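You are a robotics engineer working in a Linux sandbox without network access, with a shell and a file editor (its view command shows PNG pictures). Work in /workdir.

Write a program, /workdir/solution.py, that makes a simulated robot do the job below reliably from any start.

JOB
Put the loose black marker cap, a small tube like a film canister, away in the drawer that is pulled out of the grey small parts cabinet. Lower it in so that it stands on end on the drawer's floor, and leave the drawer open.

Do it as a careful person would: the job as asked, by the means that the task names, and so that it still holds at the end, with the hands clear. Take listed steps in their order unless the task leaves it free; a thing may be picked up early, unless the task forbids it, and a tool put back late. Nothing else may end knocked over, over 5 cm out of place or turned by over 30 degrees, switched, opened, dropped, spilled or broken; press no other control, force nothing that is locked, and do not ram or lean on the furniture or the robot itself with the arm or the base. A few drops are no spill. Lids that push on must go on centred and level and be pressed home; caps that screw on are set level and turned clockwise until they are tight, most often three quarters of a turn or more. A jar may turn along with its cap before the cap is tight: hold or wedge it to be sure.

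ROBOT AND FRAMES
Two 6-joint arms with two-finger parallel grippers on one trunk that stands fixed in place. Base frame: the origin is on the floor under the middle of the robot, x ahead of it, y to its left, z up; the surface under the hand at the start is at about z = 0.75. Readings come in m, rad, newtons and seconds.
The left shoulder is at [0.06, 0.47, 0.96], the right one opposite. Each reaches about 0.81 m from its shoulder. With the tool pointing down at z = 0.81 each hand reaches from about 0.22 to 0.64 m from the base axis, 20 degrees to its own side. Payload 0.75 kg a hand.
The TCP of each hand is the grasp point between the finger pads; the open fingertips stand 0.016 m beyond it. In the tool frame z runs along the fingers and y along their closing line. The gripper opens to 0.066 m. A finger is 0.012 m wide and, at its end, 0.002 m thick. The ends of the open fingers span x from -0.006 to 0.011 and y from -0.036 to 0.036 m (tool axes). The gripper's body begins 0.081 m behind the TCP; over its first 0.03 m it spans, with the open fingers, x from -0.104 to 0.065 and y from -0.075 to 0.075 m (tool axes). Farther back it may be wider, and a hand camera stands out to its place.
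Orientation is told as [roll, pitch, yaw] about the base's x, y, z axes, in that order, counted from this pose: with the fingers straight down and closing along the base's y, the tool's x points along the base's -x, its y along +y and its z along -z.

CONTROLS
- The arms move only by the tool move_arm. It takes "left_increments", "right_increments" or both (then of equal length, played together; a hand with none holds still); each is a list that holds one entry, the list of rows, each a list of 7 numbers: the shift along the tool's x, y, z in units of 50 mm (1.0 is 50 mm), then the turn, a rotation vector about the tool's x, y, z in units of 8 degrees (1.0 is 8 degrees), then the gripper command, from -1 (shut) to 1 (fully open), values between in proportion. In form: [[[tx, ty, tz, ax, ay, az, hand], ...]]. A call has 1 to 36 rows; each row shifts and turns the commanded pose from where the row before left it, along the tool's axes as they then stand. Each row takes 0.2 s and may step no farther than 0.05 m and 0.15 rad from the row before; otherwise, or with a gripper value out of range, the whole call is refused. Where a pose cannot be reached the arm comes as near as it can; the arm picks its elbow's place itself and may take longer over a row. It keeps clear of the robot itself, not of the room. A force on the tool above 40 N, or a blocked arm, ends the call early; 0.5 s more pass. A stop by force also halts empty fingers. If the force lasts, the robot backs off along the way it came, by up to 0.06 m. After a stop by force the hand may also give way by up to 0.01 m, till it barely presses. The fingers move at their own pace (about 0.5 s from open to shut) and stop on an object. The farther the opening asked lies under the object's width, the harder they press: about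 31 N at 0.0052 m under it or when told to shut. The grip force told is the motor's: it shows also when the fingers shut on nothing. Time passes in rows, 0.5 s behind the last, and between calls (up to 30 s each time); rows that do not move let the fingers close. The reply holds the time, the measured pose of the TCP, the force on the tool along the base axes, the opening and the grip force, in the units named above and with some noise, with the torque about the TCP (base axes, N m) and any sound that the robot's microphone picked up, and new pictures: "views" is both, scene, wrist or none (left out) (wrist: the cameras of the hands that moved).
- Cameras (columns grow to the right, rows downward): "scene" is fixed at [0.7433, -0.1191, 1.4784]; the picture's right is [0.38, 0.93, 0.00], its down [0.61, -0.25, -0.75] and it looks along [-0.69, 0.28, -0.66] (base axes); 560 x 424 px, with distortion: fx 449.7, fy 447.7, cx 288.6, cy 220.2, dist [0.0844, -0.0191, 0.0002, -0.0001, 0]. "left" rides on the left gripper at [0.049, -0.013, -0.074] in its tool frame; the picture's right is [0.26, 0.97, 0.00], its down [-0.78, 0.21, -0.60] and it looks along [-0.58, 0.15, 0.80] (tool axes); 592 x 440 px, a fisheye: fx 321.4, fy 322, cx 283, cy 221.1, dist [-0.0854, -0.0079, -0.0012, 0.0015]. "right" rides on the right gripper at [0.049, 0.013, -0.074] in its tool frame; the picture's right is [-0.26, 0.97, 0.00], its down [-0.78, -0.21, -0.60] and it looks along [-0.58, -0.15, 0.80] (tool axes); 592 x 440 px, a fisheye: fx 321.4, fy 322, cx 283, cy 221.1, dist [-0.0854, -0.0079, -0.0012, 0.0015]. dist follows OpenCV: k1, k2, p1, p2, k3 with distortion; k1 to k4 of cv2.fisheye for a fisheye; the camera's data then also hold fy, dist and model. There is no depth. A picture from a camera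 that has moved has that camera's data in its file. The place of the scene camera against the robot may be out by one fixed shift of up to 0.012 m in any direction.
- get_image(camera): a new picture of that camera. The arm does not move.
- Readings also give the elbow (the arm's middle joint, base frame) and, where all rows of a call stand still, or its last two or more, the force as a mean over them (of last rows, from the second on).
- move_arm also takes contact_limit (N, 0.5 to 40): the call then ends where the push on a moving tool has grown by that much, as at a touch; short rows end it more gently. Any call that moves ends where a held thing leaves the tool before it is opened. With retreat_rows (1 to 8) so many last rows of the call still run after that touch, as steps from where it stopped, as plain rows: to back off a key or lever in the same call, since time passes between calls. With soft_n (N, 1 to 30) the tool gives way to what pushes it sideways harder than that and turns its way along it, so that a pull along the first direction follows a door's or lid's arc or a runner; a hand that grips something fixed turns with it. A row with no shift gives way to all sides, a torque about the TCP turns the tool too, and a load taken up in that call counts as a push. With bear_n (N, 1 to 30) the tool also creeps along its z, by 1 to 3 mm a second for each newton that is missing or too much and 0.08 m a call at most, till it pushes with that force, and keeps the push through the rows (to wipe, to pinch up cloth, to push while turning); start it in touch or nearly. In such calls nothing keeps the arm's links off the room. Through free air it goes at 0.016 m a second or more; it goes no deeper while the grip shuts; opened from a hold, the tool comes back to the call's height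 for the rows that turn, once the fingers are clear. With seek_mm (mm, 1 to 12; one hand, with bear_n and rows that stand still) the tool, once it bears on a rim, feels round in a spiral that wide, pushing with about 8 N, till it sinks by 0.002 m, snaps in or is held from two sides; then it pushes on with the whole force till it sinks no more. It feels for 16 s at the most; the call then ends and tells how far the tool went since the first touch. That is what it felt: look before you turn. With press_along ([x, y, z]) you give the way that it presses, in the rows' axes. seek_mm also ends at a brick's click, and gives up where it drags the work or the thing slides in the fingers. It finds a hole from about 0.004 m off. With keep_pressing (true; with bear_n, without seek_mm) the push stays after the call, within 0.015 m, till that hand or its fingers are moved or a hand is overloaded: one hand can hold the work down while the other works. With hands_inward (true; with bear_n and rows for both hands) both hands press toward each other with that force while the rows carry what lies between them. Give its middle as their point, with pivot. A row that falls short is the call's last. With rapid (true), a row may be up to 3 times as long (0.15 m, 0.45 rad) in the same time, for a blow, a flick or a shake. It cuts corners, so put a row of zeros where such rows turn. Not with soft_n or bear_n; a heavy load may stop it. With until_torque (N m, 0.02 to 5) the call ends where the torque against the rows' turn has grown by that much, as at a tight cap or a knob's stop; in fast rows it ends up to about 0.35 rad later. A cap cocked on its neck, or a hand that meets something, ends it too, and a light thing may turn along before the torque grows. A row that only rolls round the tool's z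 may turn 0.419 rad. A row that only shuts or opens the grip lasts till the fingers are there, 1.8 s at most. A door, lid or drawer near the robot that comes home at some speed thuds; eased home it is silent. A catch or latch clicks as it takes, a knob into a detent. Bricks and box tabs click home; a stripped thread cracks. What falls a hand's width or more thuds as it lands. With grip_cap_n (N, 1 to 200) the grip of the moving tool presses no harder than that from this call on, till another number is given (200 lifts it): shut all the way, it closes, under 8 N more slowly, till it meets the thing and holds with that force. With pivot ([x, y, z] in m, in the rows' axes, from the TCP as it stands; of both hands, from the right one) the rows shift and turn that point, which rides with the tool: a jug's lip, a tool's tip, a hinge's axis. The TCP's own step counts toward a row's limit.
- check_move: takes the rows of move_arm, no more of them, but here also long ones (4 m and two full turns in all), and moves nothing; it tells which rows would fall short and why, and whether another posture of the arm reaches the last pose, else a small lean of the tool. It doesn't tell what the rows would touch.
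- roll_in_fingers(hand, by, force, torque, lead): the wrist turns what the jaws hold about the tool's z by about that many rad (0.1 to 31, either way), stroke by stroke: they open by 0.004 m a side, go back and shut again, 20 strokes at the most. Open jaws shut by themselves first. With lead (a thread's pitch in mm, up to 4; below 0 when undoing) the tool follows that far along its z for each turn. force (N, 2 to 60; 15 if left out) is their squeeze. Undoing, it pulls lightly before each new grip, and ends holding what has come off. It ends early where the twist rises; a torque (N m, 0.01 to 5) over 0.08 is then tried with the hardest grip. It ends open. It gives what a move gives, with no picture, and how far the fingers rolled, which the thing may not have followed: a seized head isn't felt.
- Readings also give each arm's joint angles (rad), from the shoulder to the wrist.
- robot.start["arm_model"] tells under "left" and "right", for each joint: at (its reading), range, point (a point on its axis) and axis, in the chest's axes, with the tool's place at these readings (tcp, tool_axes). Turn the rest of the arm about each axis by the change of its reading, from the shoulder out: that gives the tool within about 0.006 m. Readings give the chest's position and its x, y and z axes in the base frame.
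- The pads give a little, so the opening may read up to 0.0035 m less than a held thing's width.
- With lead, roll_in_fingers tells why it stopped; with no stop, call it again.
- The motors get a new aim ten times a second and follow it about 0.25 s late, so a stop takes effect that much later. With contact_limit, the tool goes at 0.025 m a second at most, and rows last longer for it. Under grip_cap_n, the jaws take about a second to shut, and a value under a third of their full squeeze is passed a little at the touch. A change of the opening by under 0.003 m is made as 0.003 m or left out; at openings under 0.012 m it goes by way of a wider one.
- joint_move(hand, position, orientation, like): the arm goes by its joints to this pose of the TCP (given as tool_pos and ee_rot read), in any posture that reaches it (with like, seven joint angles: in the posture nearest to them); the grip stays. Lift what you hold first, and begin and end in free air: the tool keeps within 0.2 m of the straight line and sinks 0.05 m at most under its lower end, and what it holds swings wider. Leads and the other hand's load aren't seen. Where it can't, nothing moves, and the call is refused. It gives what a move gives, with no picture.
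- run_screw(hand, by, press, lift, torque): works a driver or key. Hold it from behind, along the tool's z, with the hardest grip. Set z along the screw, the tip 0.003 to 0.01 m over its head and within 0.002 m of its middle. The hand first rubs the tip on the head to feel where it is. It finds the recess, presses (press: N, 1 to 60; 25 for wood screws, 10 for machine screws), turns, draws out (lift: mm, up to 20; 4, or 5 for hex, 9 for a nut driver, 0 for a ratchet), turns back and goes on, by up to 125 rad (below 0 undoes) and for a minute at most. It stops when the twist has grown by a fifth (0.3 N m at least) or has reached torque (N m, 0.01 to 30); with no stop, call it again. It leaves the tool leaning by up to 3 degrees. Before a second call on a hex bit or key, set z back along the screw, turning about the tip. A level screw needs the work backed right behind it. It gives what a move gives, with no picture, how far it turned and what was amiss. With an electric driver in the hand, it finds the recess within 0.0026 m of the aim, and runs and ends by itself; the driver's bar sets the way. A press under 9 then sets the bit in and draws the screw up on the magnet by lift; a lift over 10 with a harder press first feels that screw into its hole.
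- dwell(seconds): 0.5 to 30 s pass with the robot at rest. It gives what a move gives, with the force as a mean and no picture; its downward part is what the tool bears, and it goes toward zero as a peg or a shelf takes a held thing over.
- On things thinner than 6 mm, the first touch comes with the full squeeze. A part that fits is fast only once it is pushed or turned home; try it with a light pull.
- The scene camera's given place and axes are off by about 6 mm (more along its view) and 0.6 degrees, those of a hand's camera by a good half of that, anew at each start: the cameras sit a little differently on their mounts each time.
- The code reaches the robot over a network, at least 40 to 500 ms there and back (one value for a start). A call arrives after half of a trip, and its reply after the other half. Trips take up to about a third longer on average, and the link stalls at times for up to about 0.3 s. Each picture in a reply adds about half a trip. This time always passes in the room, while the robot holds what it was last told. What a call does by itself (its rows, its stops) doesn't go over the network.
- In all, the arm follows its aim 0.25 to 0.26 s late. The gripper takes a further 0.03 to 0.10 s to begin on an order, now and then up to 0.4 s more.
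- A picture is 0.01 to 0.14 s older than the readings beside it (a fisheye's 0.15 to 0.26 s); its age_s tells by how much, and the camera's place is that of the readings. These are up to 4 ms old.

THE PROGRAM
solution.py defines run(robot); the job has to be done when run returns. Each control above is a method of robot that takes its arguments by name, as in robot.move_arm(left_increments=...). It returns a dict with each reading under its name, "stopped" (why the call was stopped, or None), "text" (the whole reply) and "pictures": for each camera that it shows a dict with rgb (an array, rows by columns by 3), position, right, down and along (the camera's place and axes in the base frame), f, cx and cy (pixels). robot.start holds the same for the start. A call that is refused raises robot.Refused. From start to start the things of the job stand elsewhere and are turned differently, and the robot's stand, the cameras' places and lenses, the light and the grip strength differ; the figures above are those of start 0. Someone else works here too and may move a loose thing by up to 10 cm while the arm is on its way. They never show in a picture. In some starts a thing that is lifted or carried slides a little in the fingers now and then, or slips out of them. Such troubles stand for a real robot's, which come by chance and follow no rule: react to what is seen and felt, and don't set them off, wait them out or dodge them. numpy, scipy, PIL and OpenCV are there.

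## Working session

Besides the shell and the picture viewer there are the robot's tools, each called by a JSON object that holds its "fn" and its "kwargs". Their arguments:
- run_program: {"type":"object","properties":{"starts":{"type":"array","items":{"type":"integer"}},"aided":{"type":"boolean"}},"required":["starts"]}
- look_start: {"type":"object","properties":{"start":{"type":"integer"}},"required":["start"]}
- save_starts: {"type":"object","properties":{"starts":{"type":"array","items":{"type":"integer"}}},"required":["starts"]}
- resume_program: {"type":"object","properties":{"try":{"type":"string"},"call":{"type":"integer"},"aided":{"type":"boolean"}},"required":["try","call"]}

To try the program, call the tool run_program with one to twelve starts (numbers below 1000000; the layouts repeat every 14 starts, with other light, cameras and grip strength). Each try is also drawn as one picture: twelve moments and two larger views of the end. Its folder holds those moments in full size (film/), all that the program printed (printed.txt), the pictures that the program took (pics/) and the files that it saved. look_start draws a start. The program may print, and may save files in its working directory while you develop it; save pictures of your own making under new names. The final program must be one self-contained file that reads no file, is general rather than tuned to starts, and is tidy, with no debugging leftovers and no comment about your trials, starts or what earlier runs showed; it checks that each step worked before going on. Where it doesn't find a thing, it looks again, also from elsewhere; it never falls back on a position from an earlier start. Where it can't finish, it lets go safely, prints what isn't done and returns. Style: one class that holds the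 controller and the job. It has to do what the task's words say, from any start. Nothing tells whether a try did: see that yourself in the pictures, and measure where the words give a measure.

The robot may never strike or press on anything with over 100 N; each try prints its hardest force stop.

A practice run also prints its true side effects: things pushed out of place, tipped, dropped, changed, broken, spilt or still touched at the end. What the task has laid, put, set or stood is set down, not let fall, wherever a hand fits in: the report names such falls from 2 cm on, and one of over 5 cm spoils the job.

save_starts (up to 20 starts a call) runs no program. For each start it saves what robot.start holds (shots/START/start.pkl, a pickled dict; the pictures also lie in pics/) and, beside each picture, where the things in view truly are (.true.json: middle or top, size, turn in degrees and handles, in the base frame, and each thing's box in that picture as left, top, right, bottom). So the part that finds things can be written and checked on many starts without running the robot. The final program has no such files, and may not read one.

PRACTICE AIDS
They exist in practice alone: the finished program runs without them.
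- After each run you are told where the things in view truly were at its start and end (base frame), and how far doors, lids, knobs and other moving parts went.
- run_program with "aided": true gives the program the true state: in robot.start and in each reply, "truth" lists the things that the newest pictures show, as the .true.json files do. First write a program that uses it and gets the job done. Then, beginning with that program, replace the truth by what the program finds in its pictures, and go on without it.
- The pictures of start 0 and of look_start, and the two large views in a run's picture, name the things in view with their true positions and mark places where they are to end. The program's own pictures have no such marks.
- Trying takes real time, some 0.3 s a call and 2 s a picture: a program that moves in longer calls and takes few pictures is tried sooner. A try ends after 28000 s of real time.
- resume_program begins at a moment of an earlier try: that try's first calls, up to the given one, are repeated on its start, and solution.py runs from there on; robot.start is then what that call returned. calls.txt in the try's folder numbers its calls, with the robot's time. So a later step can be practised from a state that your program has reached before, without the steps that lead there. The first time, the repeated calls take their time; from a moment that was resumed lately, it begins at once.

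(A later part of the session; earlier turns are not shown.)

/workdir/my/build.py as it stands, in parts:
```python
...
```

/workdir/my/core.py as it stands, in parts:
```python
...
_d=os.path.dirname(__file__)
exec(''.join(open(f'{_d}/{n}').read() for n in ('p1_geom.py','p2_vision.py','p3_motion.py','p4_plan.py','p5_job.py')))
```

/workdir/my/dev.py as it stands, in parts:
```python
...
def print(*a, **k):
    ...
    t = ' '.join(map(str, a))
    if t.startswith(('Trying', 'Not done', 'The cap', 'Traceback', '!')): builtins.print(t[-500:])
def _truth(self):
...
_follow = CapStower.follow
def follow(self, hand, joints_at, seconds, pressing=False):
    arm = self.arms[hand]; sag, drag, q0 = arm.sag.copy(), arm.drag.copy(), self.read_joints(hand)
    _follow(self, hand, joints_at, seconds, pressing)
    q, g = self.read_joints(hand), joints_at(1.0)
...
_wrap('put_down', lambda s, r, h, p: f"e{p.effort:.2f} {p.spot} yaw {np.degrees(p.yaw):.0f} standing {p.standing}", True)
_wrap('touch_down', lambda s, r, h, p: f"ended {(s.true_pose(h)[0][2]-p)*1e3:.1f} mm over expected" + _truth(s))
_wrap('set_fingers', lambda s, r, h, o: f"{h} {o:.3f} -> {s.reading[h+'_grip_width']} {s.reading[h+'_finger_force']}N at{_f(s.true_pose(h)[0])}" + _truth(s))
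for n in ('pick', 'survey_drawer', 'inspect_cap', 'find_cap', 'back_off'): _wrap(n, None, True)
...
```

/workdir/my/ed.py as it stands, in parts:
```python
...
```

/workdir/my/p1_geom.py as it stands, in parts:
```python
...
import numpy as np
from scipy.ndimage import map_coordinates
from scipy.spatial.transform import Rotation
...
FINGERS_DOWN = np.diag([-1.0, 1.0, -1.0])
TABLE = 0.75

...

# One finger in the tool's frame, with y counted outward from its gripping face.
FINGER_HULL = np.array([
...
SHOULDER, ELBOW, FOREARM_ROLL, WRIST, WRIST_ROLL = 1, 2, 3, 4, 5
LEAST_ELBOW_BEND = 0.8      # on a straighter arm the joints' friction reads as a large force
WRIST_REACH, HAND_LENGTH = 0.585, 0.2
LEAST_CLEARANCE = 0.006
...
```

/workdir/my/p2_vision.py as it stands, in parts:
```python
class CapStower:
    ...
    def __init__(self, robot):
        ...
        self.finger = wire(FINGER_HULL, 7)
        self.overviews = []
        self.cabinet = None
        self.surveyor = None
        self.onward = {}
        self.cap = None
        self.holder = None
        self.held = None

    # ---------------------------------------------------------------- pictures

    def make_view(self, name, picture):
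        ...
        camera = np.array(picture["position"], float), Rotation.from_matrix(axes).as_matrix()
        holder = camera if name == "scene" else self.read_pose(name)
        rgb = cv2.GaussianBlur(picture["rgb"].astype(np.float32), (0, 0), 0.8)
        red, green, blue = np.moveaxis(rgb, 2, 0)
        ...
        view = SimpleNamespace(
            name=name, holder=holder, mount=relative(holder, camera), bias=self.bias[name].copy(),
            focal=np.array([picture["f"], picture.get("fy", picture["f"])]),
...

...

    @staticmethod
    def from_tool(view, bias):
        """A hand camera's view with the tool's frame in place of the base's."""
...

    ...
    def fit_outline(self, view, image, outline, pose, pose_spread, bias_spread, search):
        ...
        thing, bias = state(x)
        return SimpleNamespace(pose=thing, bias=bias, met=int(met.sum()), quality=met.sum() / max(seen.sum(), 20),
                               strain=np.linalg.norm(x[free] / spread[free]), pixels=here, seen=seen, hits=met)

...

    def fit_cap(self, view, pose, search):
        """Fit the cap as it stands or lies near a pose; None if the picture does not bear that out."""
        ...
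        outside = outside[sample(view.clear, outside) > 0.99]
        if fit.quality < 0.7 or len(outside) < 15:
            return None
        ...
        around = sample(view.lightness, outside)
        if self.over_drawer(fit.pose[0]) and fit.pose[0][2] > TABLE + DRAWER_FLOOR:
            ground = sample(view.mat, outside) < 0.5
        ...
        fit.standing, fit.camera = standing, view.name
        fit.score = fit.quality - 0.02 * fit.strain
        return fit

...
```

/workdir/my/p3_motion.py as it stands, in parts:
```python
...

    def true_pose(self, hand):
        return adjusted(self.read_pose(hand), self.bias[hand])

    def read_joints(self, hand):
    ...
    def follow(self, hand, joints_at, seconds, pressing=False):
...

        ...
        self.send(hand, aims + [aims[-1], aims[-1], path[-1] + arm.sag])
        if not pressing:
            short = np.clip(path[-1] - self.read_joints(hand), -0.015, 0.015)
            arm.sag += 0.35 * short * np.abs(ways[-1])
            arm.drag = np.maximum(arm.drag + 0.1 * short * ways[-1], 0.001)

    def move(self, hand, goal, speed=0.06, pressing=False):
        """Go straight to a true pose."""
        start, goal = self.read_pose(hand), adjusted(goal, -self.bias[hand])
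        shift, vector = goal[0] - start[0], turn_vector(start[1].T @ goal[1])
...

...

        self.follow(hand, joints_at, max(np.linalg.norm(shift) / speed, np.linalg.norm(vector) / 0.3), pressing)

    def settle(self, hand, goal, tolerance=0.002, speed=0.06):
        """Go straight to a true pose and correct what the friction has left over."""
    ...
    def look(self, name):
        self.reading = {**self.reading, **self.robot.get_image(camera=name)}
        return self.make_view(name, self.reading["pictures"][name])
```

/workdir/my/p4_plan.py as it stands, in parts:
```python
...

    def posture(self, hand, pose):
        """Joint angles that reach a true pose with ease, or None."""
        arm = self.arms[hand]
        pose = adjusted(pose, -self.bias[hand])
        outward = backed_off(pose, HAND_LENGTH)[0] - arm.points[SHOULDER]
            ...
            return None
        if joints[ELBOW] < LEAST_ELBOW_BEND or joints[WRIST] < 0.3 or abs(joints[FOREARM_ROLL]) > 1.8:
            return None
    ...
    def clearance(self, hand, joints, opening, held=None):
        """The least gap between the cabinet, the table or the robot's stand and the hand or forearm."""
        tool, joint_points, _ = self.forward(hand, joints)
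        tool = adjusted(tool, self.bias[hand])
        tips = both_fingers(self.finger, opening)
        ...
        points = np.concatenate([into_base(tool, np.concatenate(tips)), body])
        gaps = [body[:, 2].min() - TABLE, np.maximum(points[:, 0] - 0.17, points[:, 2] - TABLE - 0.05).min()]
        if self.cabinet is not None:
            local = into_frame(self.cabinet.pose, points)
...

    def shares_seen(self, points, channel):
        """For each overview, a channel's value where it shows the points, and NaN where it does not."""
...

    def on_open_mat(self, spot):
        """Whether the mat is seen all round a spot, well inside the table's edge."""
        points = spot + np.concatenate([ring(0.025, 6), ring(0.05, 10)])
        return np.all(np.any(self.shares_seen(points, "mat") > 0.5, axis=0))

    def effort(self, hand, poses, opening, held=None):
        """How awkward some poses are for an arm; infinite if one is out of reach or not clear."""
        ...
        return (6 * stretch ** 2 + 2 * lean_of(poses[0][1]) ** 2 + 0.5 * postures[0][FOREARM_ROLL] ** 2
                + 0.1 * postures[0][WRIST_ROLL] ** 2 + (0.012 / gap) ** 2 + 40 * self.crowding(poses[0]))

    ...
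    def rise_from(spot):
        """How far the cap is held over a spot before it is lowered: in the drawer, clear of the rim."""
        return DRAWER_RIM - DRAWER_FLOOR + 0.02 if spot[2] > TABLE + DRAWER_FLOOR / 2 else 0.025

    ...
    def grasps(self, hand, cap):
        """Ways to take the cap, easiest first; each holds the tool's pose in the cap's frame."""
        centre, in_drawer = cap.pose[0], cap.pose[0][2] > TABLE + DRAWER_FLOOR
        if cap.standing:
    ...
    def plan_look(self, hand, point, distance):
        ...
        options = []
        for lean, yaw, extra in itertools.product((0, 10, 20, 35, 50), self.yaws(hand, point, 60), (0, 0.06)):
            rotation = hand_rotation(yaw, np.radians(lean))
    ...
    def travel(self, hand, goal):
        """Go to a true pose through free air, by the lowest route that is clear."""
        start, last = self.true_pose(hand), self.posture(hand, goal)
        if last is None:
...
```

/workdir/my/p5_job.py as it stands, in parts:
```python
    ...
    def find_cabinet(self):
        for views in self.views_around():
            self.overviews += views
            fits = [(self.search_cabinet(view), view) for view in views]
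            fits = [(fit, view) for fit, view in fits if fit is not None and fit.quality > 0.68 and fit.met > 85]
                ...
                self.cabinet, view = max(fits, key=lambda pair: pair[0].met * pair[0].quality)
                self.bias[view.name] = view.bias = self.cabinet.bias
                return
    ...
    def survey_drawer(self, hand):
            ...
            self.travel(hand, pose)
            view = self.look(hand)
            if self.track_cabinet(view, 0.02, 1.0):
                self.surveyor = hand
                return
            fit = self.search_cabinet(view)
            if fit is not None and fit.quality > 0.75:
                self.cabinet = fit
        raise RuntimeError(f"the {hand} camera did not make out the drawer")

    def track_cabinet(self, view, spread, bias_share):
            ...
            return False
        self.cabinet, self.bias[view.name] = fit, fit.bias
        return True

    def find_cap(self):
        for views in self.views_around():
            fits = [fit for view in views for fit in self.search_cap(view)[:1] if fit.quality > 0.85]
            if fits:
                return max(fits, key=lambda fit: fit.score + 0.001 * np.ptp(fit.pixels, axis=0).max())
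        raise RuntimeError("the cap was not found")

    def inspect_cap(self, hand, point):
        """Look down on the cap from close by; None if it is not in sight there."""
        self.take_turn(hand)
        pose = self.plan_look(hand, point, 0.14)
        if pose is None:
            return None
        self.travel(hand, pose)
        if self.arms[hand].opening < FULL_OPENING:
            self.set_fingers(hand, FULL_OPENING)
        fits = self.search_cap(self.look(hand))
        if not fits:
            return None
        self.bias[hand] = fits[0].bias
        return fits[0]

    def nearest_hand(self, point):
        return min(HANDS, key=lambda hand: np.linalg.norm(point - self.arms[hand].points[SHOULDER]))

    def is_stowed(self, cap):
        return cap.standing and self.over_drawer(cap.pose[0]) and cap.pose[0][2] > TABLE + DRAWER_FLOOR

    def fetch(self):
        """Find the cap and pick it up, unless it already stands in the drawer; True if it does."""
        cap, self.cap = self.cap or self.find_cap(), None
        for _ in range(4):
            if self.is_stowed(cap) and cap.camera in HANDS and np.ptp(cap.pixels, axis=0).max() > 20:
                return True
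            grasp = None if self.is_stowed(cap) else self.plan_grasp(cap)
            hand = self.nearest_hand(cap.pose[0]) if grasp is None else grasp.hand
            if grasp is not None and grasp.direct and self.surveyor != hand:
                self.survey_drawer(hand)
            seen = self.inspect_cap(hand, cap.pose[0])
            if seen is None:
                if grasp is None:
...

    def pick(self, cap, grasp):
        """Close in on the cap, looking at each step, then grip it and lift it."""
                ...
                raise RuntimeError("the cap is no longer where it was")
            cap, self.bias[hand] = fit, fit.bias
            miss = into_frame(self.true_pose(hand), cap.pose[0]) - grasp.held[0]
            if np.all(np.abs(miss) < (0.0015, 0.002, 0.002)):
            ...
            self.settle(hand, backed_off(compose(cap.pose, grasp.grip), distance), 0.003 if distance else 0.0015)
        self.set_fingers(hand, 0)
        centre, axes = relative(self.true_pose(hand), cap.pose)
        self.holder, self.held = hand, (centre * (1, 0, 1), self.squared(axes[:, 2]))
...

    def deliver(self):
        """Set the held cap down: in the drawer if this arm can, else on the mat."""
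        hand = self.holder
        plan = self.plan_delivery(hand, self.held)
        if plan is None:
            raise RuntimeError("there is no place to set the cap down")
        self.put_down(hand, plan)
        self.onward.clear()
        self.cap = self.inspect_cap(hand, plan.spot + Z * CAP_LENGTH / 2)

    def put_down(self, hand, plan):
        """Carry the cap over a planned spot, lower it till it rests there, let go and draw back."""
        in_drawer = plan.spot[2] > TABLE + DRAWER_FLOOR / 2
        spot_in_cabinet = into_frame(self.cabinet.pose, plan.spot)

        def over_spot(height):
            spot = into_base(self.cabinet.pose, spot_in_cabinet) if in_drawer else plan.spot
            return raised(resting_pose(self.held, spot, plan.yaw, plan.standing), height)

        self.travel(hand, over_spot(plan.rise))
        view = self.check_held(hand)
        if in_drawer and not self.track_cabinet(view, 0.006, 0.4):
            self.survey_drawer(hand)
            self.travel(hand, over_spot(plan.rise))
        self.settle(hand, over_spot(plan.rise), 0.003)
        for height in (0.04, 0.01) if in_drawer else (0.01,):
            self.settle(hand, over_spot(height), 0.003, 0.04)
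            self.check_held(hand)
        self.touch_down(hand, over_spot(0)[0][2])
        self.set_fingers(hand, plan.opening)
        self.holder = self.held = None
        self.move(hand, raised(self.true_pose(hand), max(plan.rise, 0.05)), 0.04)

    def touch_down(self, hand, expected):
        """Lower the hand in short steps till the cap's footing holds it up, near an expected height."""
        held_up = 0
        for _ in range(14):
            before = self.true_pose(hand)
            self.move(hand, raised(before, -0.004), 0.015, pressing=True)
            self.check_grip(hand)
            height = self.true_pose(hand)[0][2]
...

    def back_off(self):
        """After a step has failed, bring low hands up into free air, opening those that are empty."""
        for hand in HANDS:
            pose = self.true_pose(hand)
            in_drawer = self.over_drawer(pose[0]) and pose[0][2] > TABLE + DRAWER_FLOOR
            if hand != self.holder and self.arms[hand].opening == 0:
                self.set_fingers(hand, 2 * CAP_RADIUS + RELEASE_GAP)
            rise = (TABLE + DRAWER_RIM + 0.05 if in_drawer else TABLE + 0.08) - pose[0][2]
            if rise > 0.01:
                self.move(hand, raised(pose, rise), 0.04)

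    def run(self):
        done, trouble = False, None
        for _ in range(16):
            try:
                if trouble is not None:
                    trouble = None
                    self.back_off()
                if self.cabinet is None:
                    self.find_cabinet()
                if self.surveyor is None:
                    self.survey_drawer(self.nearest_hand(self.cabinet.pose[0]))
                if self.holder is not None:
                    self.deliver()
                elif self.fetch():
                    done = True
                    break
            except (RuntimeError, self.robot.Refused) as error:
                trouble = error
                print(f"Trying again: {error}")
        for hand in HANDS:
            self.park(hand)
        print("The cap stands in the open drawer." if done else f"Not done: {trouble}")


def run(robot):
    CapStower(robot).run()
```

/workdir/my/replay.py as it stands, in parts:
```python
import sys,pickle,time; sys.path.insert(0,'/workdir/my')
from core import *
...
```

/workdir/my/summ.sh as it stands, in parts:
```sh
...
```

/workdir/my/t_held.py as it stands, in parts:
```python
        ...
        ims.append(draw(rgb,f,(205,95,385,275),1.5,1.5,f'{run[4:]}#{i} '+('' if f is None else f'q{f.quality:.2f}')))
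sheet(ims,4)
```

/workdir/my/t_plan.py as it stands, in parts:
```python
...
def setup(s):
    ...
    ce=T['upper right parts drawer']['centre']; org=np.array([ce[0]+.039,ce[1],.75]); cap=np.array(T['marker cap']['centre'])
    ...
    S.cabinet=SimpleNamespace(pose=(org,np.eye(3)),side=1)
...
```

```bash
cd /workdir && python3 - <<'E'
import sys; sys.path.insert(0,'/workdir/my')
from ed import *
# ---- twist in the wrist's frame
sub('p3_motion','''    def true_pose(self, hand):
        return adjusted(self.read_pose(hand), self.bias[hand])
''','''    def wrist_axes(self, hand, pose):
        """The tool's axes with the wrist's roll undone, in its own frame; a hand's twist is kept in these."""
        across = np.cross(Z, pose[0] - self.arms[hand].points[SHOULDER]) @ pose[1]
        return turn(Z * np.arctan2(-across[0], across[1]))

    def bias_at(self, hand, pose):
        """How far a hand truly lies from its readings at a pose."""
        bias = self.bias[hand]
        return np.concatenate([bias[:3], self.wrist_axes(hand, pose) @ bias[3:]])

    def learn_bias(self, view, fit):
        view.bias = fit.bias
        axes = self.wrist_axes(view.name, view.holder) if view.name in HANDS else np.eye(3)
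        self.bias[view.name] = np.concatenate([fit.bias[:3], fit.bias[3:] @ axes])

    def as_true(self, hand, pose):
        return adjusted(pose, self.bias_at(hand, pose))

    def as_read(self, hand, pose):
        return adjusted(pose, -self.bias_at(hand, pose))

    def true_pose(self, hand):
        return self.as_true(hand, self.read_pose(hand))
''')
sub('p3_motion','adjusted(goal, -self.bias[hand])','self.as_read(hand, goal)')
sub('p4_plan','adjusted(pose, -self.bias[hand])','self.as_read(hand, pose)')
sub('p4_plan','adjusted(tool, self.bias[hand])','self.as_true(hand, tool)')
sub('p2_vision','''        holder = camera if name == "scene" else self.read_pose(name)
''','''        holder = self.read_pose(name) if name in HANDS else camera
        bias = self.bias_at(name, holder) if name in HANDS else self.bias[name]
''')
sub('p2_vision','bias=self.bias[name].copy(),','bias=bias,')
sub('p5_job','self.bias[view.name] = view.bias = self.cabinet.bias','self.learn_bias(view, self.cabinet)')
sub('p5_job','''        self.cabinet, self.bias[view.name] = fit, fit.bias
''','''        self.cabinet = fit
        self.learn_bias(view, fit)
''')
sub('p5_job','''        fits = self.search_cap(self.look(hand))
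        if not fits:
            return None
        self.bias[hand] = fits[0].bias
''','''        view = self.look(hand)
        fits = self.search_cap(view)
        if not fits:
            return None
        self.learn_bias(view, fits[0])
''')
sub('p5_job','''            cap, self.bias[hand] = fit, fit.bias
''','''            cap = fit
            self.learn_bias(view, fit)
''')
# ---- room map
sub('p1_geom','from scipy.ndimage import map_coordinates','from scipy.ndimage import binary_opening, distance_transform_edt, map_coordinates')
sub('p1_geom','''# One finger in''','''# The grid on which the crates beside the work are mapped.
CELL, CRATE_HEIGHT = 0.02, 0.24
ROOM = np.stack(np.mgrid[0.1:0.9:CELL, -0.9:0.9:CELL, TABLE:TABLE + 0.4:CELL], axis=-1)

# One finger in''')
sub('p2_vision','''        self.overviews = []
''','''        self.seen = {what: np.zeros(ROOM.shape[:3], bool) for what in ("crate", "free", "mat")}
        self.room = np.ones(ROOM.shape[:3])
''')
sub('p2_vision','''    @staticmethod
    def camera_of''','''    def map_room(self, view):
        """Note where a view shows the mat and the coloured crates, and how far each cell is from a crate."""
        pixels = project(view, self.camera_of(view), ROOM)
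        crates = cv2.morphologyEx(view.coloured * view.clear, cv2.MORPH_OPEN, np.ones((7, 7), np.uint8))
        crates = cv2.dilate(crates, np.ones((15, 15), np.uint8))
        shown = {"crate": crates, "free": np.maximum(view.mat, view.pale) * (1 - crates), "mat": view.mat}
        for what, image in shown.items():
            self.seen[what] |= sample(image * view.clear, pixels) > 0.5
        taken = binary_opening(self.seen["crate"] & ~self.seen["free"] & (ROOM[..., 2] < TABLE + CRATE_HEIGHT))
        taken = np.logical_or.accumulate(taken[..., ::-1], axis=2)[..., ::-1]
        if taken.any():
            self.room = CELL * distance_transform_edt(~taken)

    @staticmethod
    def camera_of''')
sub('p3_motion','''        return self.make_view(name, self.reading["pictures"][name])
''','''        view = self.make_view(name, self.reading["pictures"][name])
        self.map_room(view)
        return view
''')
between('p4_plan','    def shares_seen','    def effort','''    def on_open_mat(self, spot):
        """Whether the mat has been seen all round a spot."""
        return self.seen["mat"][..., 0][np.linalg.norm(ROOM[:, :, 0] - spot, axis=-1) < 0.05].all()

''')
sub('p4_plan',' + 40 * self.crowding(poses[0]))',')')
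sub('p4_plan','''        gaps = [body[:, 2].min() - TABLE, np.maximum(points[:, 0] - 0.17, points[:, 2] - TABLE - 0.05).min()]
''','''        gaps = [body[:, 2].min() - TABLE, np.maximum(points[:, 0] - 0.17, points[:, 2] - TABLE - 0.05).min(),
                map_coordinates(self.room, (points - ROOM[0, 0, 0]).T / CELL, order=1, mode="nearest").min() - CELL]
''')
sub('p4_plan','between the cabinet, the table or the robot\'s stand and the hand or forearm.','from the hand or forearm to the table, the robot\'s stand, a crate or the cabinet.')
sub('p4_plan','(0, 0.06)):','(0, 0.06, 0.14)):')
sub('p5_job','''            self.overviews += views
''','')
sub('t_plan',"S.overviews=[S.make_view(c,st['pictures'][c]) for c in('scene','left','right')]","[S.map_room(S.make_view(c,st['pictures'][c])) for c in('scene','left','right')]")
E
cat > my/t_room.py <<'E'
from replay import *
import glob,os
CR={0:(.52,-.53),1:(.57,-.48),2:(.52,-.53),3:(.57,-.53),4:(.52,-.48),5:(.52,-.58),6:(.57,-.58),7:(.52,-.53),8:(.52,-.58),9:(.52,-.53),10:(.52,-.58),11:(.52,-.53),12:(.62,-.53),13:(.57,-.53)}
ims=[]
for run in sorted(os.path.basename(p) for p in glob.glob('runs/'+sys.argv[1]))[:8]:
    start,L=looks(run); M=CapStower(SimpleNamespace(start=start)); s=int(run.split('start')[1])
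    for i,l in enumerate(L):
        l[4]['mount']=L[-1][4]['mount']; S,v,rgb=restore(start,l); t=time.time(); M.map_room(v); t=time.time()-t
        if i in (2,6,len(L)-1):
            h=(M.room==0).sum(2)*20; im=np.stack([h,h*0+60*M.seen['mat'][...,0],h*0],-1).astype(np.uint8)[::-1,::-1]
            im=cv2.resize(im,None,fx=3,fy=3,interpolation=0); px=lambda x,y:(int((.89-y)*150),int((.89-x)*150))
            c=CR[s%14]; cv2.rectangle(im,px(c[0]-.1,c[1]-.15),px(c[0]+.1,c[1]+.15),(255,255,255),1)
            cb=L[-1][4]['cabinet'].pose[0]; cv2.rectangle(im,px(cb[0],cb[1]-.076),px(cb[0]+.2,cb[1]+.224),(255,255,0),1); cv2.circle(im,px(cb[0]-.04,cb[1]-.236),15,(0,200,255),1)
            cv2.putText(im,f'{s}#{i}',(2,12),0,.4,(255,255,255)); ims.append(im)
print(t); sheet(ims,3)
E
python3 my/t_room.py '008*'
```

```text
0.01462554931640625
```

View /workdir/my/z.png

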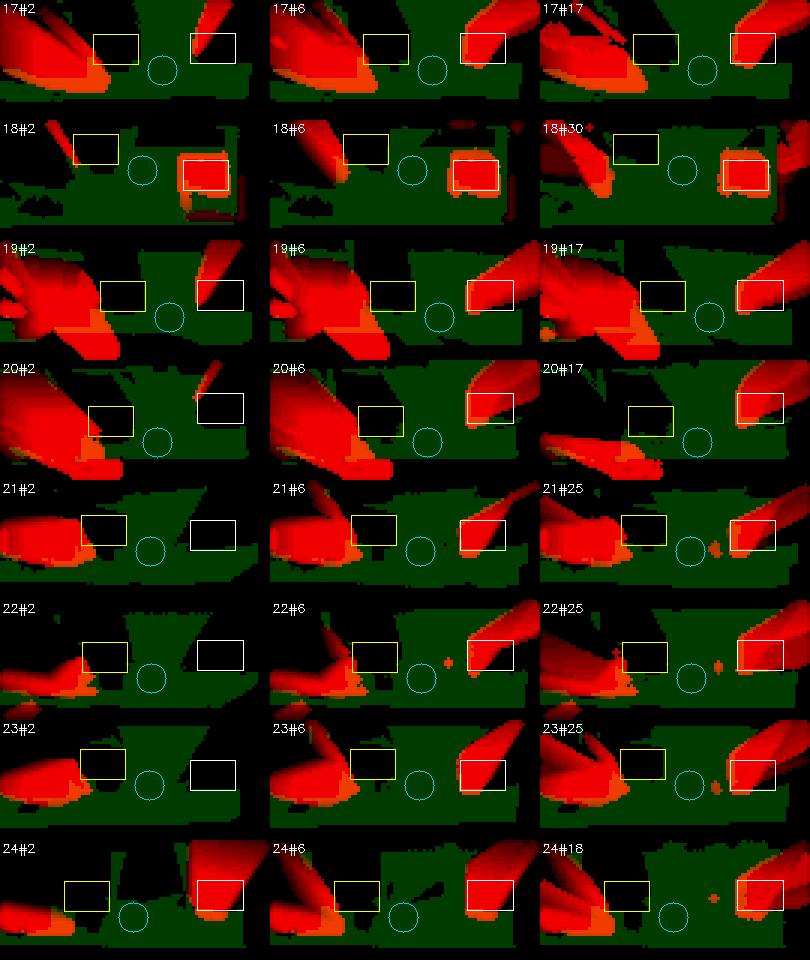

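```bash
cd /workdir && python3 - <<'E'
import sys; sys.path.insert(0,'/workdir/my')
from ed import *
between('p2_vision','        taken = binary_opening(','        if taken.any','''        taken = self.seen["crate"] & ~self.seen["free"] & (ROOM[..., 2] < TABLE + CRATE_HEIGHT)
        footing = (taken.sum(axis=2) > 3) & ~self.seen["mat"][..., 0] & (ROOM[..., 0, 0] > TABLE_EDGE)
        taken &= binary_dilation(binary_opening(footing), iterations=2)[..., None]
        taken = np.logical_or.accumulate(taken[..., ::-1], axis=2)[..., ::-1]
''')
sub('p1_geom','import binary_opening','import binary_dilation, binary_opening')
sub('p1_geom','TABLE = 0.75','TABLE, TABLE_EDGE = 0.75, 0.25')
sub('t_room','[:8]','[1:7]')
sub('t_room','(2,6,len(L)-1)','(6,len(L)-1)')
sub('t_room','sheet(ims,3)','sheet(ims,4)')
# ---- touch-down by the shoulder alone
between('p5_job','    def touch_down','    def back_off','''    def touch_down(self, hand):
        """Lower the hand in short steps till the cap's footing holds it up.

        Only the shoulder turns, so that nothing drags the cap, and the drawer with it, sideways.
        """
        arm = self.arms[hand]
        joints = self.read_joints(hand)
        tool, points, axes = self.forward(hand, joints)
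        lever = -np.cross(axes[SHOULDER], tool[0] - points[SHOULDER])[2]
        down = np.eye(6)[SHOULDER] * np.sign(lever)
        heights = [tool[0][2]]
        for step in range(1, 15):
            self.send(hand, [joints + arm.sag + down * (arm.drag + step * 0.0025 / abs(lever))])
            self.check_grip(hand)
            heights.append(self.read_pose(hand)[0][2])
            sinking = heights[0] - heights[-1] > 0.002
            if (sinking and step > 2 and heights[-3] - heights[-1] < 0.0008) or (not sinking and step == 5):
                return
        raise RuntimeError("the cap did not come to rest")

''')
sub('p5_job','''        for height in (0.04, 0.01) if in_drawer else (0.01,):
''','''        for height in (0.04, 0.007) if in_drawer else (0.007,):
''')
sub('p5_job','self.touch_down(hand, over_spot(0)[0][2])','self.touch_down(hand)')
sub('p3_motion','def follow(self, hand, joints_at, seconds, pressing=False)','def follow(self, hand, joints_at, seconds)')
between('p3_motion','        if not pressing:','    def move','''        short = np.clip(path[-1] - self.read_joints(hand), -0.015, 0.015)
        arm.sag += 0.35 * short * np.abs(ways[-1])
        arm.drag = np.maximum(arm.drag + 0.1 * short * ways[-1], 0.001)

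''')
sub('p3_motion','speed=0.06, pressing=False)','speed=0.06)')
sub('p3_motion','/ 0.3), pressing)','/ 0.3))')
sub('dev','seconds, pressing=False):','seconds, pressing=False):')
sub('dev','_follow(self, hand, joints_at, seconds, pressing)','_follow(self, hand, joints_at, seconds)')
between('dev',"_wrap('touch_down'","_wrap('set_fingers'",'''_td = CapStower.touch_down
def touch_down(self, hand):
    p0 = self.true_pose(hand)[0]; tr = []; send = self.send
    def s2(*a, **k): send(*a, **k); tr.append(self.true_pose(hand)[0] - p0)
    self.send = s2
    try: _td(self, hand)
    finally:
        del self.send
        w = compose(self.true_pose(hand), self.held) if self.held else (np.zeros(3),)
        print(f"{self.reading['time']:.0f}   touch_down: dz{_f([t[2] for t in tr])} xy{_f(tr[-1][:2])} cap z {w[0][2]*1e3:.1f} F{self.reading[hand+'_ft_force']}" + _truth(self))
CapStower.touch_down = touch_down
''')
# ---- stricter cap search
sub('p2_vision','fit.score = fit.quality - 0.02 * fit.strain','fit.score = 0.5 * (fit.quality + fit.met / len(fit.pixels)) - 0.02 * fit.strain')
sub('p2_vision','if fit.quality < 0.7 or len(outside) < 15:','if fit.quality < 0.7 or len(outside) < 15 or sample(view.coloured, middle[None])[0] > 0.5:')
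sub('p5_job','if fit.quality > 0.85]','if fit.score > 0.78]')
E
python3 my/t_room.py '008*'; python3 my/t_cab.py "range(20)" | cut -c1-8,95-170
```

```text
0.014217138290405273
 0 scene  | S1.00/0.7@7 0.5s 1.1s
 0 left   | S1.00/1.7@13 0.8s 0.6s
 0 right  | S1.00/2.3@4 0.8s 0.5s
 1 scene  | S1.00/1.2@5 L1.00/2.9@33 L1.00/2.9@33 0.5s 0.1s
 1 left   |  0.9s 0.4s
 1 right  | S1.00/1.9@4 0.9s 0.4s
 2 scene  | S1.00/1.4@10 0.5s 0.8s
 2 left   | S1.00/1.7@9 L0.74/1.1@7 L0.74/1.4@6 0.8s 0.8s
 2 right  | S1.00/3.0@16 0.8s 0.5s
 3 scene  | S1.00/1.3@9 0.5s 0.5s
 3 left   | S1.00/1.9@16 L0.72/1.0@4 L0.72/1.8@5 0.8s 1.3s
 3 right  | S1.00/2.7@12 0.8s 0.5s
 4 scene  | S1.00/1.4@2 0.5s 0.9s
 4 left   |  0.9s 0.4s
 4 right  | S1.00/2.6@24 L0.94/4.7@29 0.8s 0.2s
 5 scene  | S1.00/1.1@19 L1.00/1.3@21 L1.00/1.3@21 0.4s 0.7s
 5 left   | S1.00/1.6@16 L0.97/4.8@55 L0.97/4.8@56 0.7s 0.6s
 5 right  | S1.00/1.4@8 0.7s 0.7s
 6 scene  | S1.00/1.1@6 0.4s 0.6s
 6 left   | S1.00/1.4@6 0.8s 0.9s
 6 right  | S1.00/1.9@14 0.8s 0.5s
 7 scene  | S1.00/1.1@9 0.4s 0.8s
 7 left   | S1.00/2.1@13 L0.71/1.5@17 0.8s 0.9s
 7 right  | S1.00/2.9@10 0.8s 0.2s
 8 scene  | L1.00/0.8@17 S1.00/1.0@13 L1.00/1.3@17 0.4s 1.1s
 8 left   | S1.00/1.2@6 L0.88/5.2@62 0.8s 0.5s
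 8 right  | S1.00/1.6@9 S0.96/0.6@391 L0.92/1.0@405 0.7s 0.4s
 9 scene  | S1.00/1.3@5 0.4s 1.0s
 9 left   |  0.7s 0.5s
 9 right  | S1.00/2.0@14 0.7s 0.4s
10 scene  | S1.00/1.5@16 L0.74/1.9@32 0.4s 1.2s
10 left   | S1.00/2.2@25 0.7s 0.7s
10 right  | S1.00/0.3@93 L0.96/1.3@95 L0.94/1.0@97 0.7s 0.5s
11 scene  | S1.00/0.9@2 0.4s 0.7s
11 left   |  0.8s 0.3s
11 right  | S1.00/1.6@23 0.9s 0.4s
12 scene  |  0.5s 0.6s
12 left   | S1.00/3.3@37 L1.00/4.4@74 0.8s 0.9s
12 right  | S1.00/2.7@12 0.8s 0.9s
13 scene  | S1.00/1.2@11 L0.72/0.9@18 0.5s 2.3s
13 left   | S1.00/1.7@8 L0.99/4.7@61 L0.99/4.7@61 0.9s 0.6s
13 right  | S1.00/1.4@6 S0.96/0.8@289 L0.92/1.1@301 0.9s 0.6s
14 scene  | S1.00/1.2@22 L0.71/1.1@37 L0.71/1.2@29 0.5s 1.2s
14 left   | S1.00/1.8@19 0.9s 0.5s
14 right  | S1.00/2.5@6 L0.80/2.6@218 L0.95/1.9@354 0.9s 0.6s
15 scene  | S1.00/1.0@3 0.5s 0.6s
15 left   | S1.00/1.3@15 L1.00/2.1@46 L1.00/2.4@47 0.9s 1.5s
15 right  | S1.00/1.5@5 0.8s 0.4s
16 scene  | S1.00/0.8@12 L0.72/0.9@23 L0.74/2.1@25 0.5s 1.2s
16 left   | S1.00/1.2@13 L1.00/3.8@63 L1.00/3.9@64 0.9s 1.0s
16 right  | S1.00/3.3@17 0.9s 0.6s
17 scene  | S1.00/0.8@15 L1.00/2.5@41 L1.00/2.5@41 0.5s 1.6s
17 left   | S1.00/2.1@17 L0.95/1.5@4 L0.98/2.3@4 0.9s 0.6s
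17 right  | S1.00/2.7@10 L0.74/1.6@278 0.9s 0.8s
18 scene  | S1.00/1.0@10 0.5s 2.3s
18 left   |  0.9s 1.0s
18 right  |  0.9s 0.3s
19 scene  | S1.00/1.2@6 L0.95/1.9@6 0.5s 0.8s
19 left   |  0.9s 0.1s
19 right  | S1.00/1.1@2 0.9s 1.6s
```

View /workdir/my/z.png

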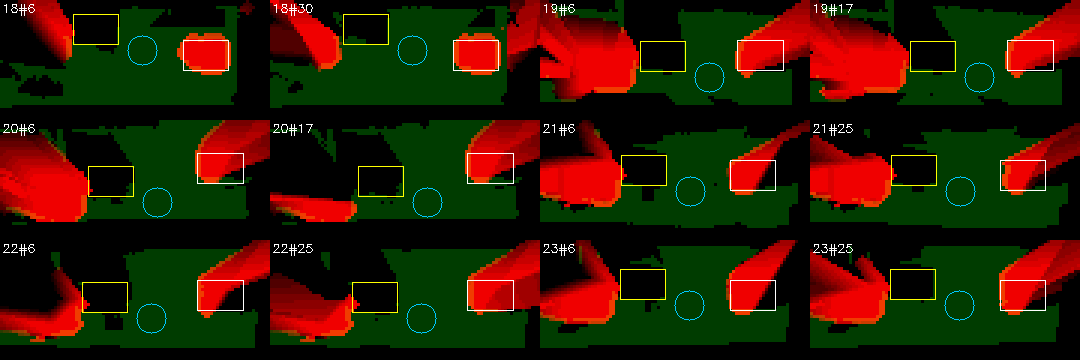

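```bash
cd /workdir
cat > my/t_x.py <<'E'
from replay import *
from cam import load,truth
ims=[]
for s in (8,10,13,14,17):
    st=load(s); S=CapStower(SimpleNamespace(start=st)); T={}
    for c in('scene','left','right'): T.update(truth(s,c))
    cap=np.array(T['marker cap']['centre']); v=S.make_view('right',st['pictures']['right'])
    for f in S.search_cap(v):
        if np.linalg.norm(f.pose[0]-cap)>.08:
            c=f.pixels.mean(0).astype(int); x0,y0=max(0,min(c[0]-50,492)),max(0,min(c[1]-50,340))
            ims.append(draw(st['pictures']['right']['rgb'],f,(x0,y0,x0+100,y0+100),2,1.3,f'{s} sc{f.score:.2f} {f.pose[0][:2]*100}')); break
sheet(ims,5)
E
python3 my/t_x.py
```

```text
(no output)
```

View /workdir/my/z.png

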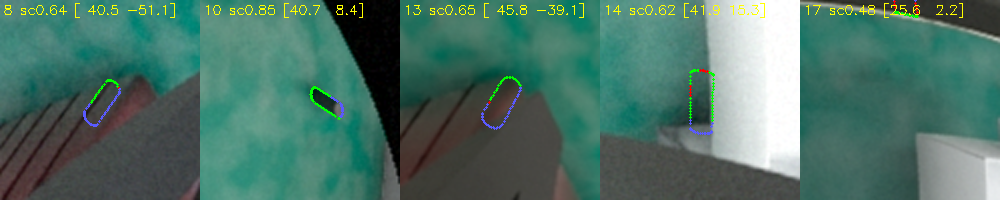

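```bash
cd /workdir && cat > my/track.py <<'E'
import sys,re,glob
# compact story of each run: cap sightings, held z, troubles
for d in sorted(p for a in sys.argv[1:] for p in glob.glob('/workdir/runs/'+a)):
    o=[]
    for l in open(d+'/log.txt'):
        if m:=re.search(r'search_cap: (\w+) ([SL]) q\S+ n\d+ s\S+ at\[(\S+) (\S+) (\S+)\]',l): o.append(f'{m[1][0]}{m[2]}({float(m[3]):.0f},{float(m[4]):.0f})')
        elif m:=re.search(r'fit_held_cap: (None|q(\S+) n\d+ s\S+ c\[(\S+) \S+ (\S+)\] axis\[(\S+))',l): o.append('h-' if m[1]=='None' else f'h{float(m[4]):.0f}/{float(m[5]):.0f}')
        elif 'Trying' in l or 'Not done' in l: o.append('!!'+l[14:50].strip()+'!!')
        elif '> pick' in l: o.append('P')
        elif 'touch_down' in l: o.append('TD')
        elif 'fit_cap: None' in l: o.append('lost')
        elif 'track_cabinet: False' in l: o.append('notrack')
    print(d.split('/')[-1][4:],' '.join(o))
E
python3 my/track.py '007*' '008*'
```

```text
start10 sS(357,-0) lS(375,4) rS(429,75) lS(374,4) P h14/-6 h14/-5 h14/-6 h14/-6 TD lS(345,237)
start11 sS(505,-111) rL(500,-86) rS(503,-116) P h12/-11 h15/-11 h15/-11 TD rS(299,5) lS(292,9) P h12/-6 h14/-7 h12/-4 h12/-4 TD lS(472,122)
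start12 rS(437,-113) rS(431,-104) P h10/-0 h10/-0 h10/-0 TD rS(332,-57) lS(335,-65) P h- h- h- h- TD lS(413,125)
start13 sS(383,-119) rS(391,-96) rS(390,-110) P h12/-1 h12/-1 h12/-1 TD rS(300,-54) lS(300,-57) P h11/-10 h11/-11 h11/-11 h11/-11 TD lS(369,137)
start15 sS(468,-58) rL(225,-94) rS(470,-56) P h15/-16 h16/-16 h16/-16 TD rS(305,8) lS(307,1) P h11/1 h11/1 h12/0 h11/1 TD lS(439,169)
start16 sS(374,-51) rS(376,20) lS(373,-43) P h14/-15 h14/-16 h15/-15 h13/-15 TD lS(349,189)
start8 sL(374,-138) lS(372,-125) rS(367,-133) rS(372,-127) P h10/1 h9/2 h10/1 TD rS(272,-58) lS(267,-56) P h11/-5 h13/-6 h13/-6 h13/-6 TD lS(349,102)
start9 sS(456,-105) rS(460,-105) rS(453,-103) P h14/-7 h15/-7 h14/-7 TD rS(274,6) lS(282,-1) P h13/-1 h12/0 h12/1 h12/0 TD lS(425,128)
start17 sS(435,-206) rL(455,-217) rS(422,-198) P h18/-20 h21/-21 h22/-22 h23/-22 TD rS(413,44)
start18 sS(553,-48) lL(436,-368) !!the right arm was stopped: stopped i!! sS(553,-49) rS(556,-64) P h19/-25 h19/-26 h18/-25 TD rS(323,2) lS(325,-4) P h10/-10 h12/-11 h12/-10 h12/-11 TD lS(531,171)
start19 sS(376,-233) lL(369,-256) rS(366,-235) rS(370,-234) P h12/-11 h13/-12 notrack h13/-12 h13/-12 TD rS(353,-13)
start20 sL(344,-155) lS(353,-160) rS(338,-138) rS(341,-163) P h19/-25 h20/-26 notrack h24/-27 h22/-26 TD rS(308,75)
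start21 sS(423,-107) lL(599,-435) rS(393,-130) rS(420,-120) P h9/2 h11/-1 h12/-1 TD rS(271,-28) lS(264,-17) P h10/0 h10/1 h10/1 h10/1 TD lS(393,125)
start22 sS(358,-124) lS(371,-125) rS(367,-133) rS(370,-128) P h11/-1 h12/-2 h13/-2 TD rS(276,-56) lS(270,-54) P h12/-6 h12/-6 h12/-6 h12/-6 TD lS(350,101)
start23 sS(461,-115) rL(474,-104) rS(453,-103) P h12/-6 h13/-7 h13/-7 TD rS(275,-22) lS(282,-31) P h12/-6 h10/-4 h11/-5 h10/-5 TD lS(434,126)
start24 sS(360,1) rS(413,77) lS(374,2) P h11/-4 h11/-4 h13/-6 h13/-6 TD lS(337,239)
```

```bash
cd /workdir && python3 - <<'E'
import sys; sys.path.insert(0,'/workdir/my')
from ed import *
between('p5_job','    def find_cap','    def pick','''    def find_cap(self):
        """Look for the cap all over the table, but not where a close look has just shown nothing."""
        for views in self.views_around():
            fits = [fit for view in views for fit in self.search_cap(view) if fit.score > 0.78
                    and all(np.linalg.norm(fit.pose[0] - spot) > 0.02 for spot in self.empty_spots)]
            if fits:
                return max(fits, key=lambda fit: fit.score + 0.001 * np.ptp(fit.pixels, axis=0).max())
        self.empty_spots.clear()
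        raise RuntimeError("the cap was not found")

    def inspect_cap(self, hand, point):
        """Look down on the cap from close by, following it if it is a way off; None if it is not in sight."""
        self.take_turn(hand)
        cap = None
        for _ in range(3):
            pose = self.plan_look(hand, point, 0.14)
            if pose is None:
                break
            self.travel(hand, pose)
            if self.arms[hand].opening < FULL_OPENING:
                self.set_fingers(hand, FULL_OPENING)
            view = self.look(hand)
            cap = next((fit for fit in self.search_cap(view) if fit.score > 0.7), None)
            if cap is None:
                break
            if np.linalg.norm(cap.pose[0] - point) < 0.05:
                self.learn_bias(view, cap)
                break
            point = cap.pose[0]
        if cap is None:
            self.empty_spots.append(point)
        return cap

    def nearest_hand(self, point):
        return min(HANDS, key=lambda hand: np.linalg.norm(point - self.arms[hand].points[SHOULDER]))

    def is_stowed(self, cap):
        """Whether the cap stands in the drawer, and was set down there rather than dropped."""
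        return self.set_in_drawer and cap is not None and cap.standing and self.in_drawer(cap.pose[0])

    def fetch(self):
        """Find the cap and pick it up, unless a close look shows that it is stowed already."""
        cap, self.cap = self.cap or self.find_cap(), None
        grasp = self.plan_grasp(cap)
        hand = self.nearest_hand(cap.pose[0]) if grasp is None else grasp.hand
        if grasp is not None and grasp.direct and self.surveyor != hand:
            self.survey_drawer(hand)
        cap = self.inspect_cap(hand, cap.pose[0])
        self.done = self.is_stowed(cap)
        if cap is None or self.done:
            return
        grasp = self.plan_grasp(cap)
        if grasp is None:
            raise RuntimeError("no hand can take the cap where it is")
        if grasp.hand != hand:
            self.take_turn(grasp.hand)
            cap = self.inspect_cap(grasp.hand, cap.pose[0]) or cap
        self.pick(cap, grasp)

''')
sub('p5_job','''        self.set_fingers(hand, 0)
        centre,''','''        self.set_in_drawer = False
        self.empty_spots.clear()
        self.set_fingers(hand, 0)
        centre,''')
between('p5_job','    def deliver','    def touch_down','''    def deliver(self):
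        """Set the held cap down, in the drawer if this arm can, and look whether it stays there."""
        hand = self.holder
        plan = self.plan_delivery(hand, self.held)
        if plan is None:
            raise RuntimeError("there is no place to set the cap down")
        if self.in_drawer(plan.spot) and self.surveyor != hand:
            self.survey_drawer(hand)
            return
        self.put_down(hand, plan)
        self.onward.clear()
        self.set_in_drawer = self.in_drawer(plan.spot)
        self.cap = self.inspect_cap(hand, plan.spot + Z * CAP_LENGTH / 2)
        self.done = self.is_stowed(self.cap)

    def put_down(self, hand, plan):
        """Carry the cap over a planned spot, lower it till it rests there, let go and draw back."""
        in_drawer = self.in_drawer(plan.spot)
        spot_in_cabinet = into_frame(self.cabinet.pose, plan.spot)

        def over_spot(height):
            spot = into_base(self.cabinet.pose, spot_in_cabinet) if in_drawer else plan.spot
            resting = resting_pose(self.held, spot, plan.yaw, plan.standing)
            joints = self.posture(hand, resting, ease=0)
            if joints is None or self.clearance(hand, joints, plan.opening, self.held) < LEAST_CLEARANCE / 2:
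                raise RuntimeError("the cap has shifted too far in the fingers to be set down as planned")
            return raised(resting, height)

        self.travel(hand, over_spot(plan.rise))
        view = self.check_held(hand)
        if in_drawer and not self.track_cabinet(view, 0.006, 0.4):
            self.survey_drawer(hand)
            self.travel(hand, over_spot(plan.rise))
        self.settle(hand, over_spot(plan.rise), 0.003)
        for height in (0.04, 0.007) if in_drawer else (0.007,):
            self.settle(hand, over_spot(height), 0.003, 0.04)
            self.check_held(hand)
        if compose(self.true_pose(hand), self.held)[1][:2, 2].std() > 9:
            pass
        self.touch_down(hand)
        self.set_fingers(hand, plan.opening)
        self.holder = self.held = None
        self.move(hand, raised(self.true_pose(hand), max(plan.rise, 0.05)), 0.04)

''')
sub('p5_job','''        if compose(self.true_pose(hand), self.held)[1][:2, 2].std() > 9:
            pass
''','''        if np.linalg.norm(turn_vector(relative(self.true_pose(hand), over_spot(0))[1])) > 0.06:
            self.settle(hand, over_spot(0.007), 0.003, 0.04)
''')
between('p5_job','    def back_off',None,'''    def back_off(self):
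        """After a step has failed, bring low hands up into free air, opening those that are empty."""
        for hand in HANDS:
            pose = self.true_pose(hand)
            if hand != self.holder and self.arms[hand].opening == 0:
                self.set_fingers(hand, 2 * CAP_RADIUS + RELEASE_GAP)
            rise = TABLE + (DRAWER_RIM + 0.05 if self.in_drawer(pose[0]) else 0.08) - pose[0][2]
            if rise > 0.01:
                self.move(hand, raised(pose, rise), 0.04)

    def next_step(self):
        if self.cabinet is None:
            self.find_cabinet()
        elif self.surveyor is None:
            self.survey_drawer(self.nearest_hand(self.cabinet.pose[0]))
        elif self.holder is None:
            self.fetch()
        else:
            self.deliver()

    def let_go(self):
        """Set a cap that is still held down on the mat."""
        plan = self.holder and self.plan_onto_mat(self.holder, self.held)
        if plan:
            self.put_down(self.holder, plan)

    def attempt(self, step, *arguments):
        """Run a step; if it fails, say why and return False."""
        try:
            step(*arguments)
        except (RuntimeError, self.robot.Refused) as error:
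            print(f"A step failed: {error}")
            return False
        return True

    def run(self):
        for _ in range(24):
            if not self.attempt(self.next_step):
                self.attempt(self.back_off)
            if self.done:
                break
        self.attempt(self.let_go)
        for hand in HANDS:
            self.attempt(self.park, hand)
        print("The cap stands in the open drawer." if self.done else "Not done: the cap does not stand in the drawer.")


def run(robot):
    CapStower(robot).run()
''')
sub('p2_vision','''        self.cap = None
''','''        self.cap = None
        self.empty_spots = []
''')
sub('p2_vision','''        self.held = None
''','''        self.held = None
        self.set_in_drawer = False
        self.done = False
''')
sub('p2_vision','''    def fit_cap(''','''    def in_drawer(self, point):
        return self.over_drawer(point) and point[2] > TABLE + DRAWER_UNDERSIDE

    def fit_cap(''')
sub('p2_vision','if self.over_drawer(fit.pose[0]) and fit.pose[0][2] > TABLE + DRAWER_FLOOR:','if self.in_drawer(fit.pose[0]):')
sub('p4_plan','cap.pose[0], cap.pose[0][2] > TABLE + DRAWER_FLOOR','cap.pose[0], self.in_drawer(cap.pose[0])')
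sub('p4_plan','''    @staticmethod
    def rise_from(spot):''','''    def rise_from(self, spot):''')
sub('p4_plan','if spot[2] > TABLE + DRAWER_FLOOR / 2 else','if self.in_drawer(spot) else')
sub('p4_plan','''    def posture(self, hand, pose):
        """Joint angles that reach a true pose with ease, or None."""''','''    def posture(self, hand, pose, ease=0.1):
        """Joint angles that reach a true pose with some ease to spare, or None."""''')
sub('p4_plan','joints[ELBOW] < LEAST_ELBOW_BEND or joints[WRIST] < 0.3','joints[ELBOW] < LEAST_ELBOW_BEND + ease or joints[WRIST] < 0.2 + ease')
sub('p4_plan','last = self.true_pose(hand), self.posture(hand, goal)','last = self.true_pose(hand), self.posture(hand, goal, ease=0)')
sub('p1_geom','LEAST_ELBOW_BEND = 0.8 ','LEAST_ELBOW_BEND = 0.7 ')
sub('p1_geom','0.585, 0.2','0.595, 0.2')
sub('dev',"'Trying', ","'A step', ")
E
sed -i 's/Trying/A step/' my/track.py my/summ.sh; python3 my/build.py dev; python3 my/t_plan.py "(3,6,8)"
```

```text
 3 right e0.0 lean0 yaw37 -> [ 0.27 -0.12  0.75] lean0 yaw99 clr31 | left e2.0 lean20 yaw-50 -> [0.395 0.034 0.845] lean20 yaw-92 clr14 |  14.4s
 6 right e2.2 lean20 yaw48 -> [0.316 0.076 0.845] lean20 yaw85 clr14 |  9.2s
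 8 right e0.0 lean0 yaw28 -> [ 0.27 -0.06  0.75] lean0 yaw123 clr32 | left e0.9 lean5 yaw-68 -> [0.345 0.114 0.845] lean5 yaw-91 clr20 |  13.7s
```

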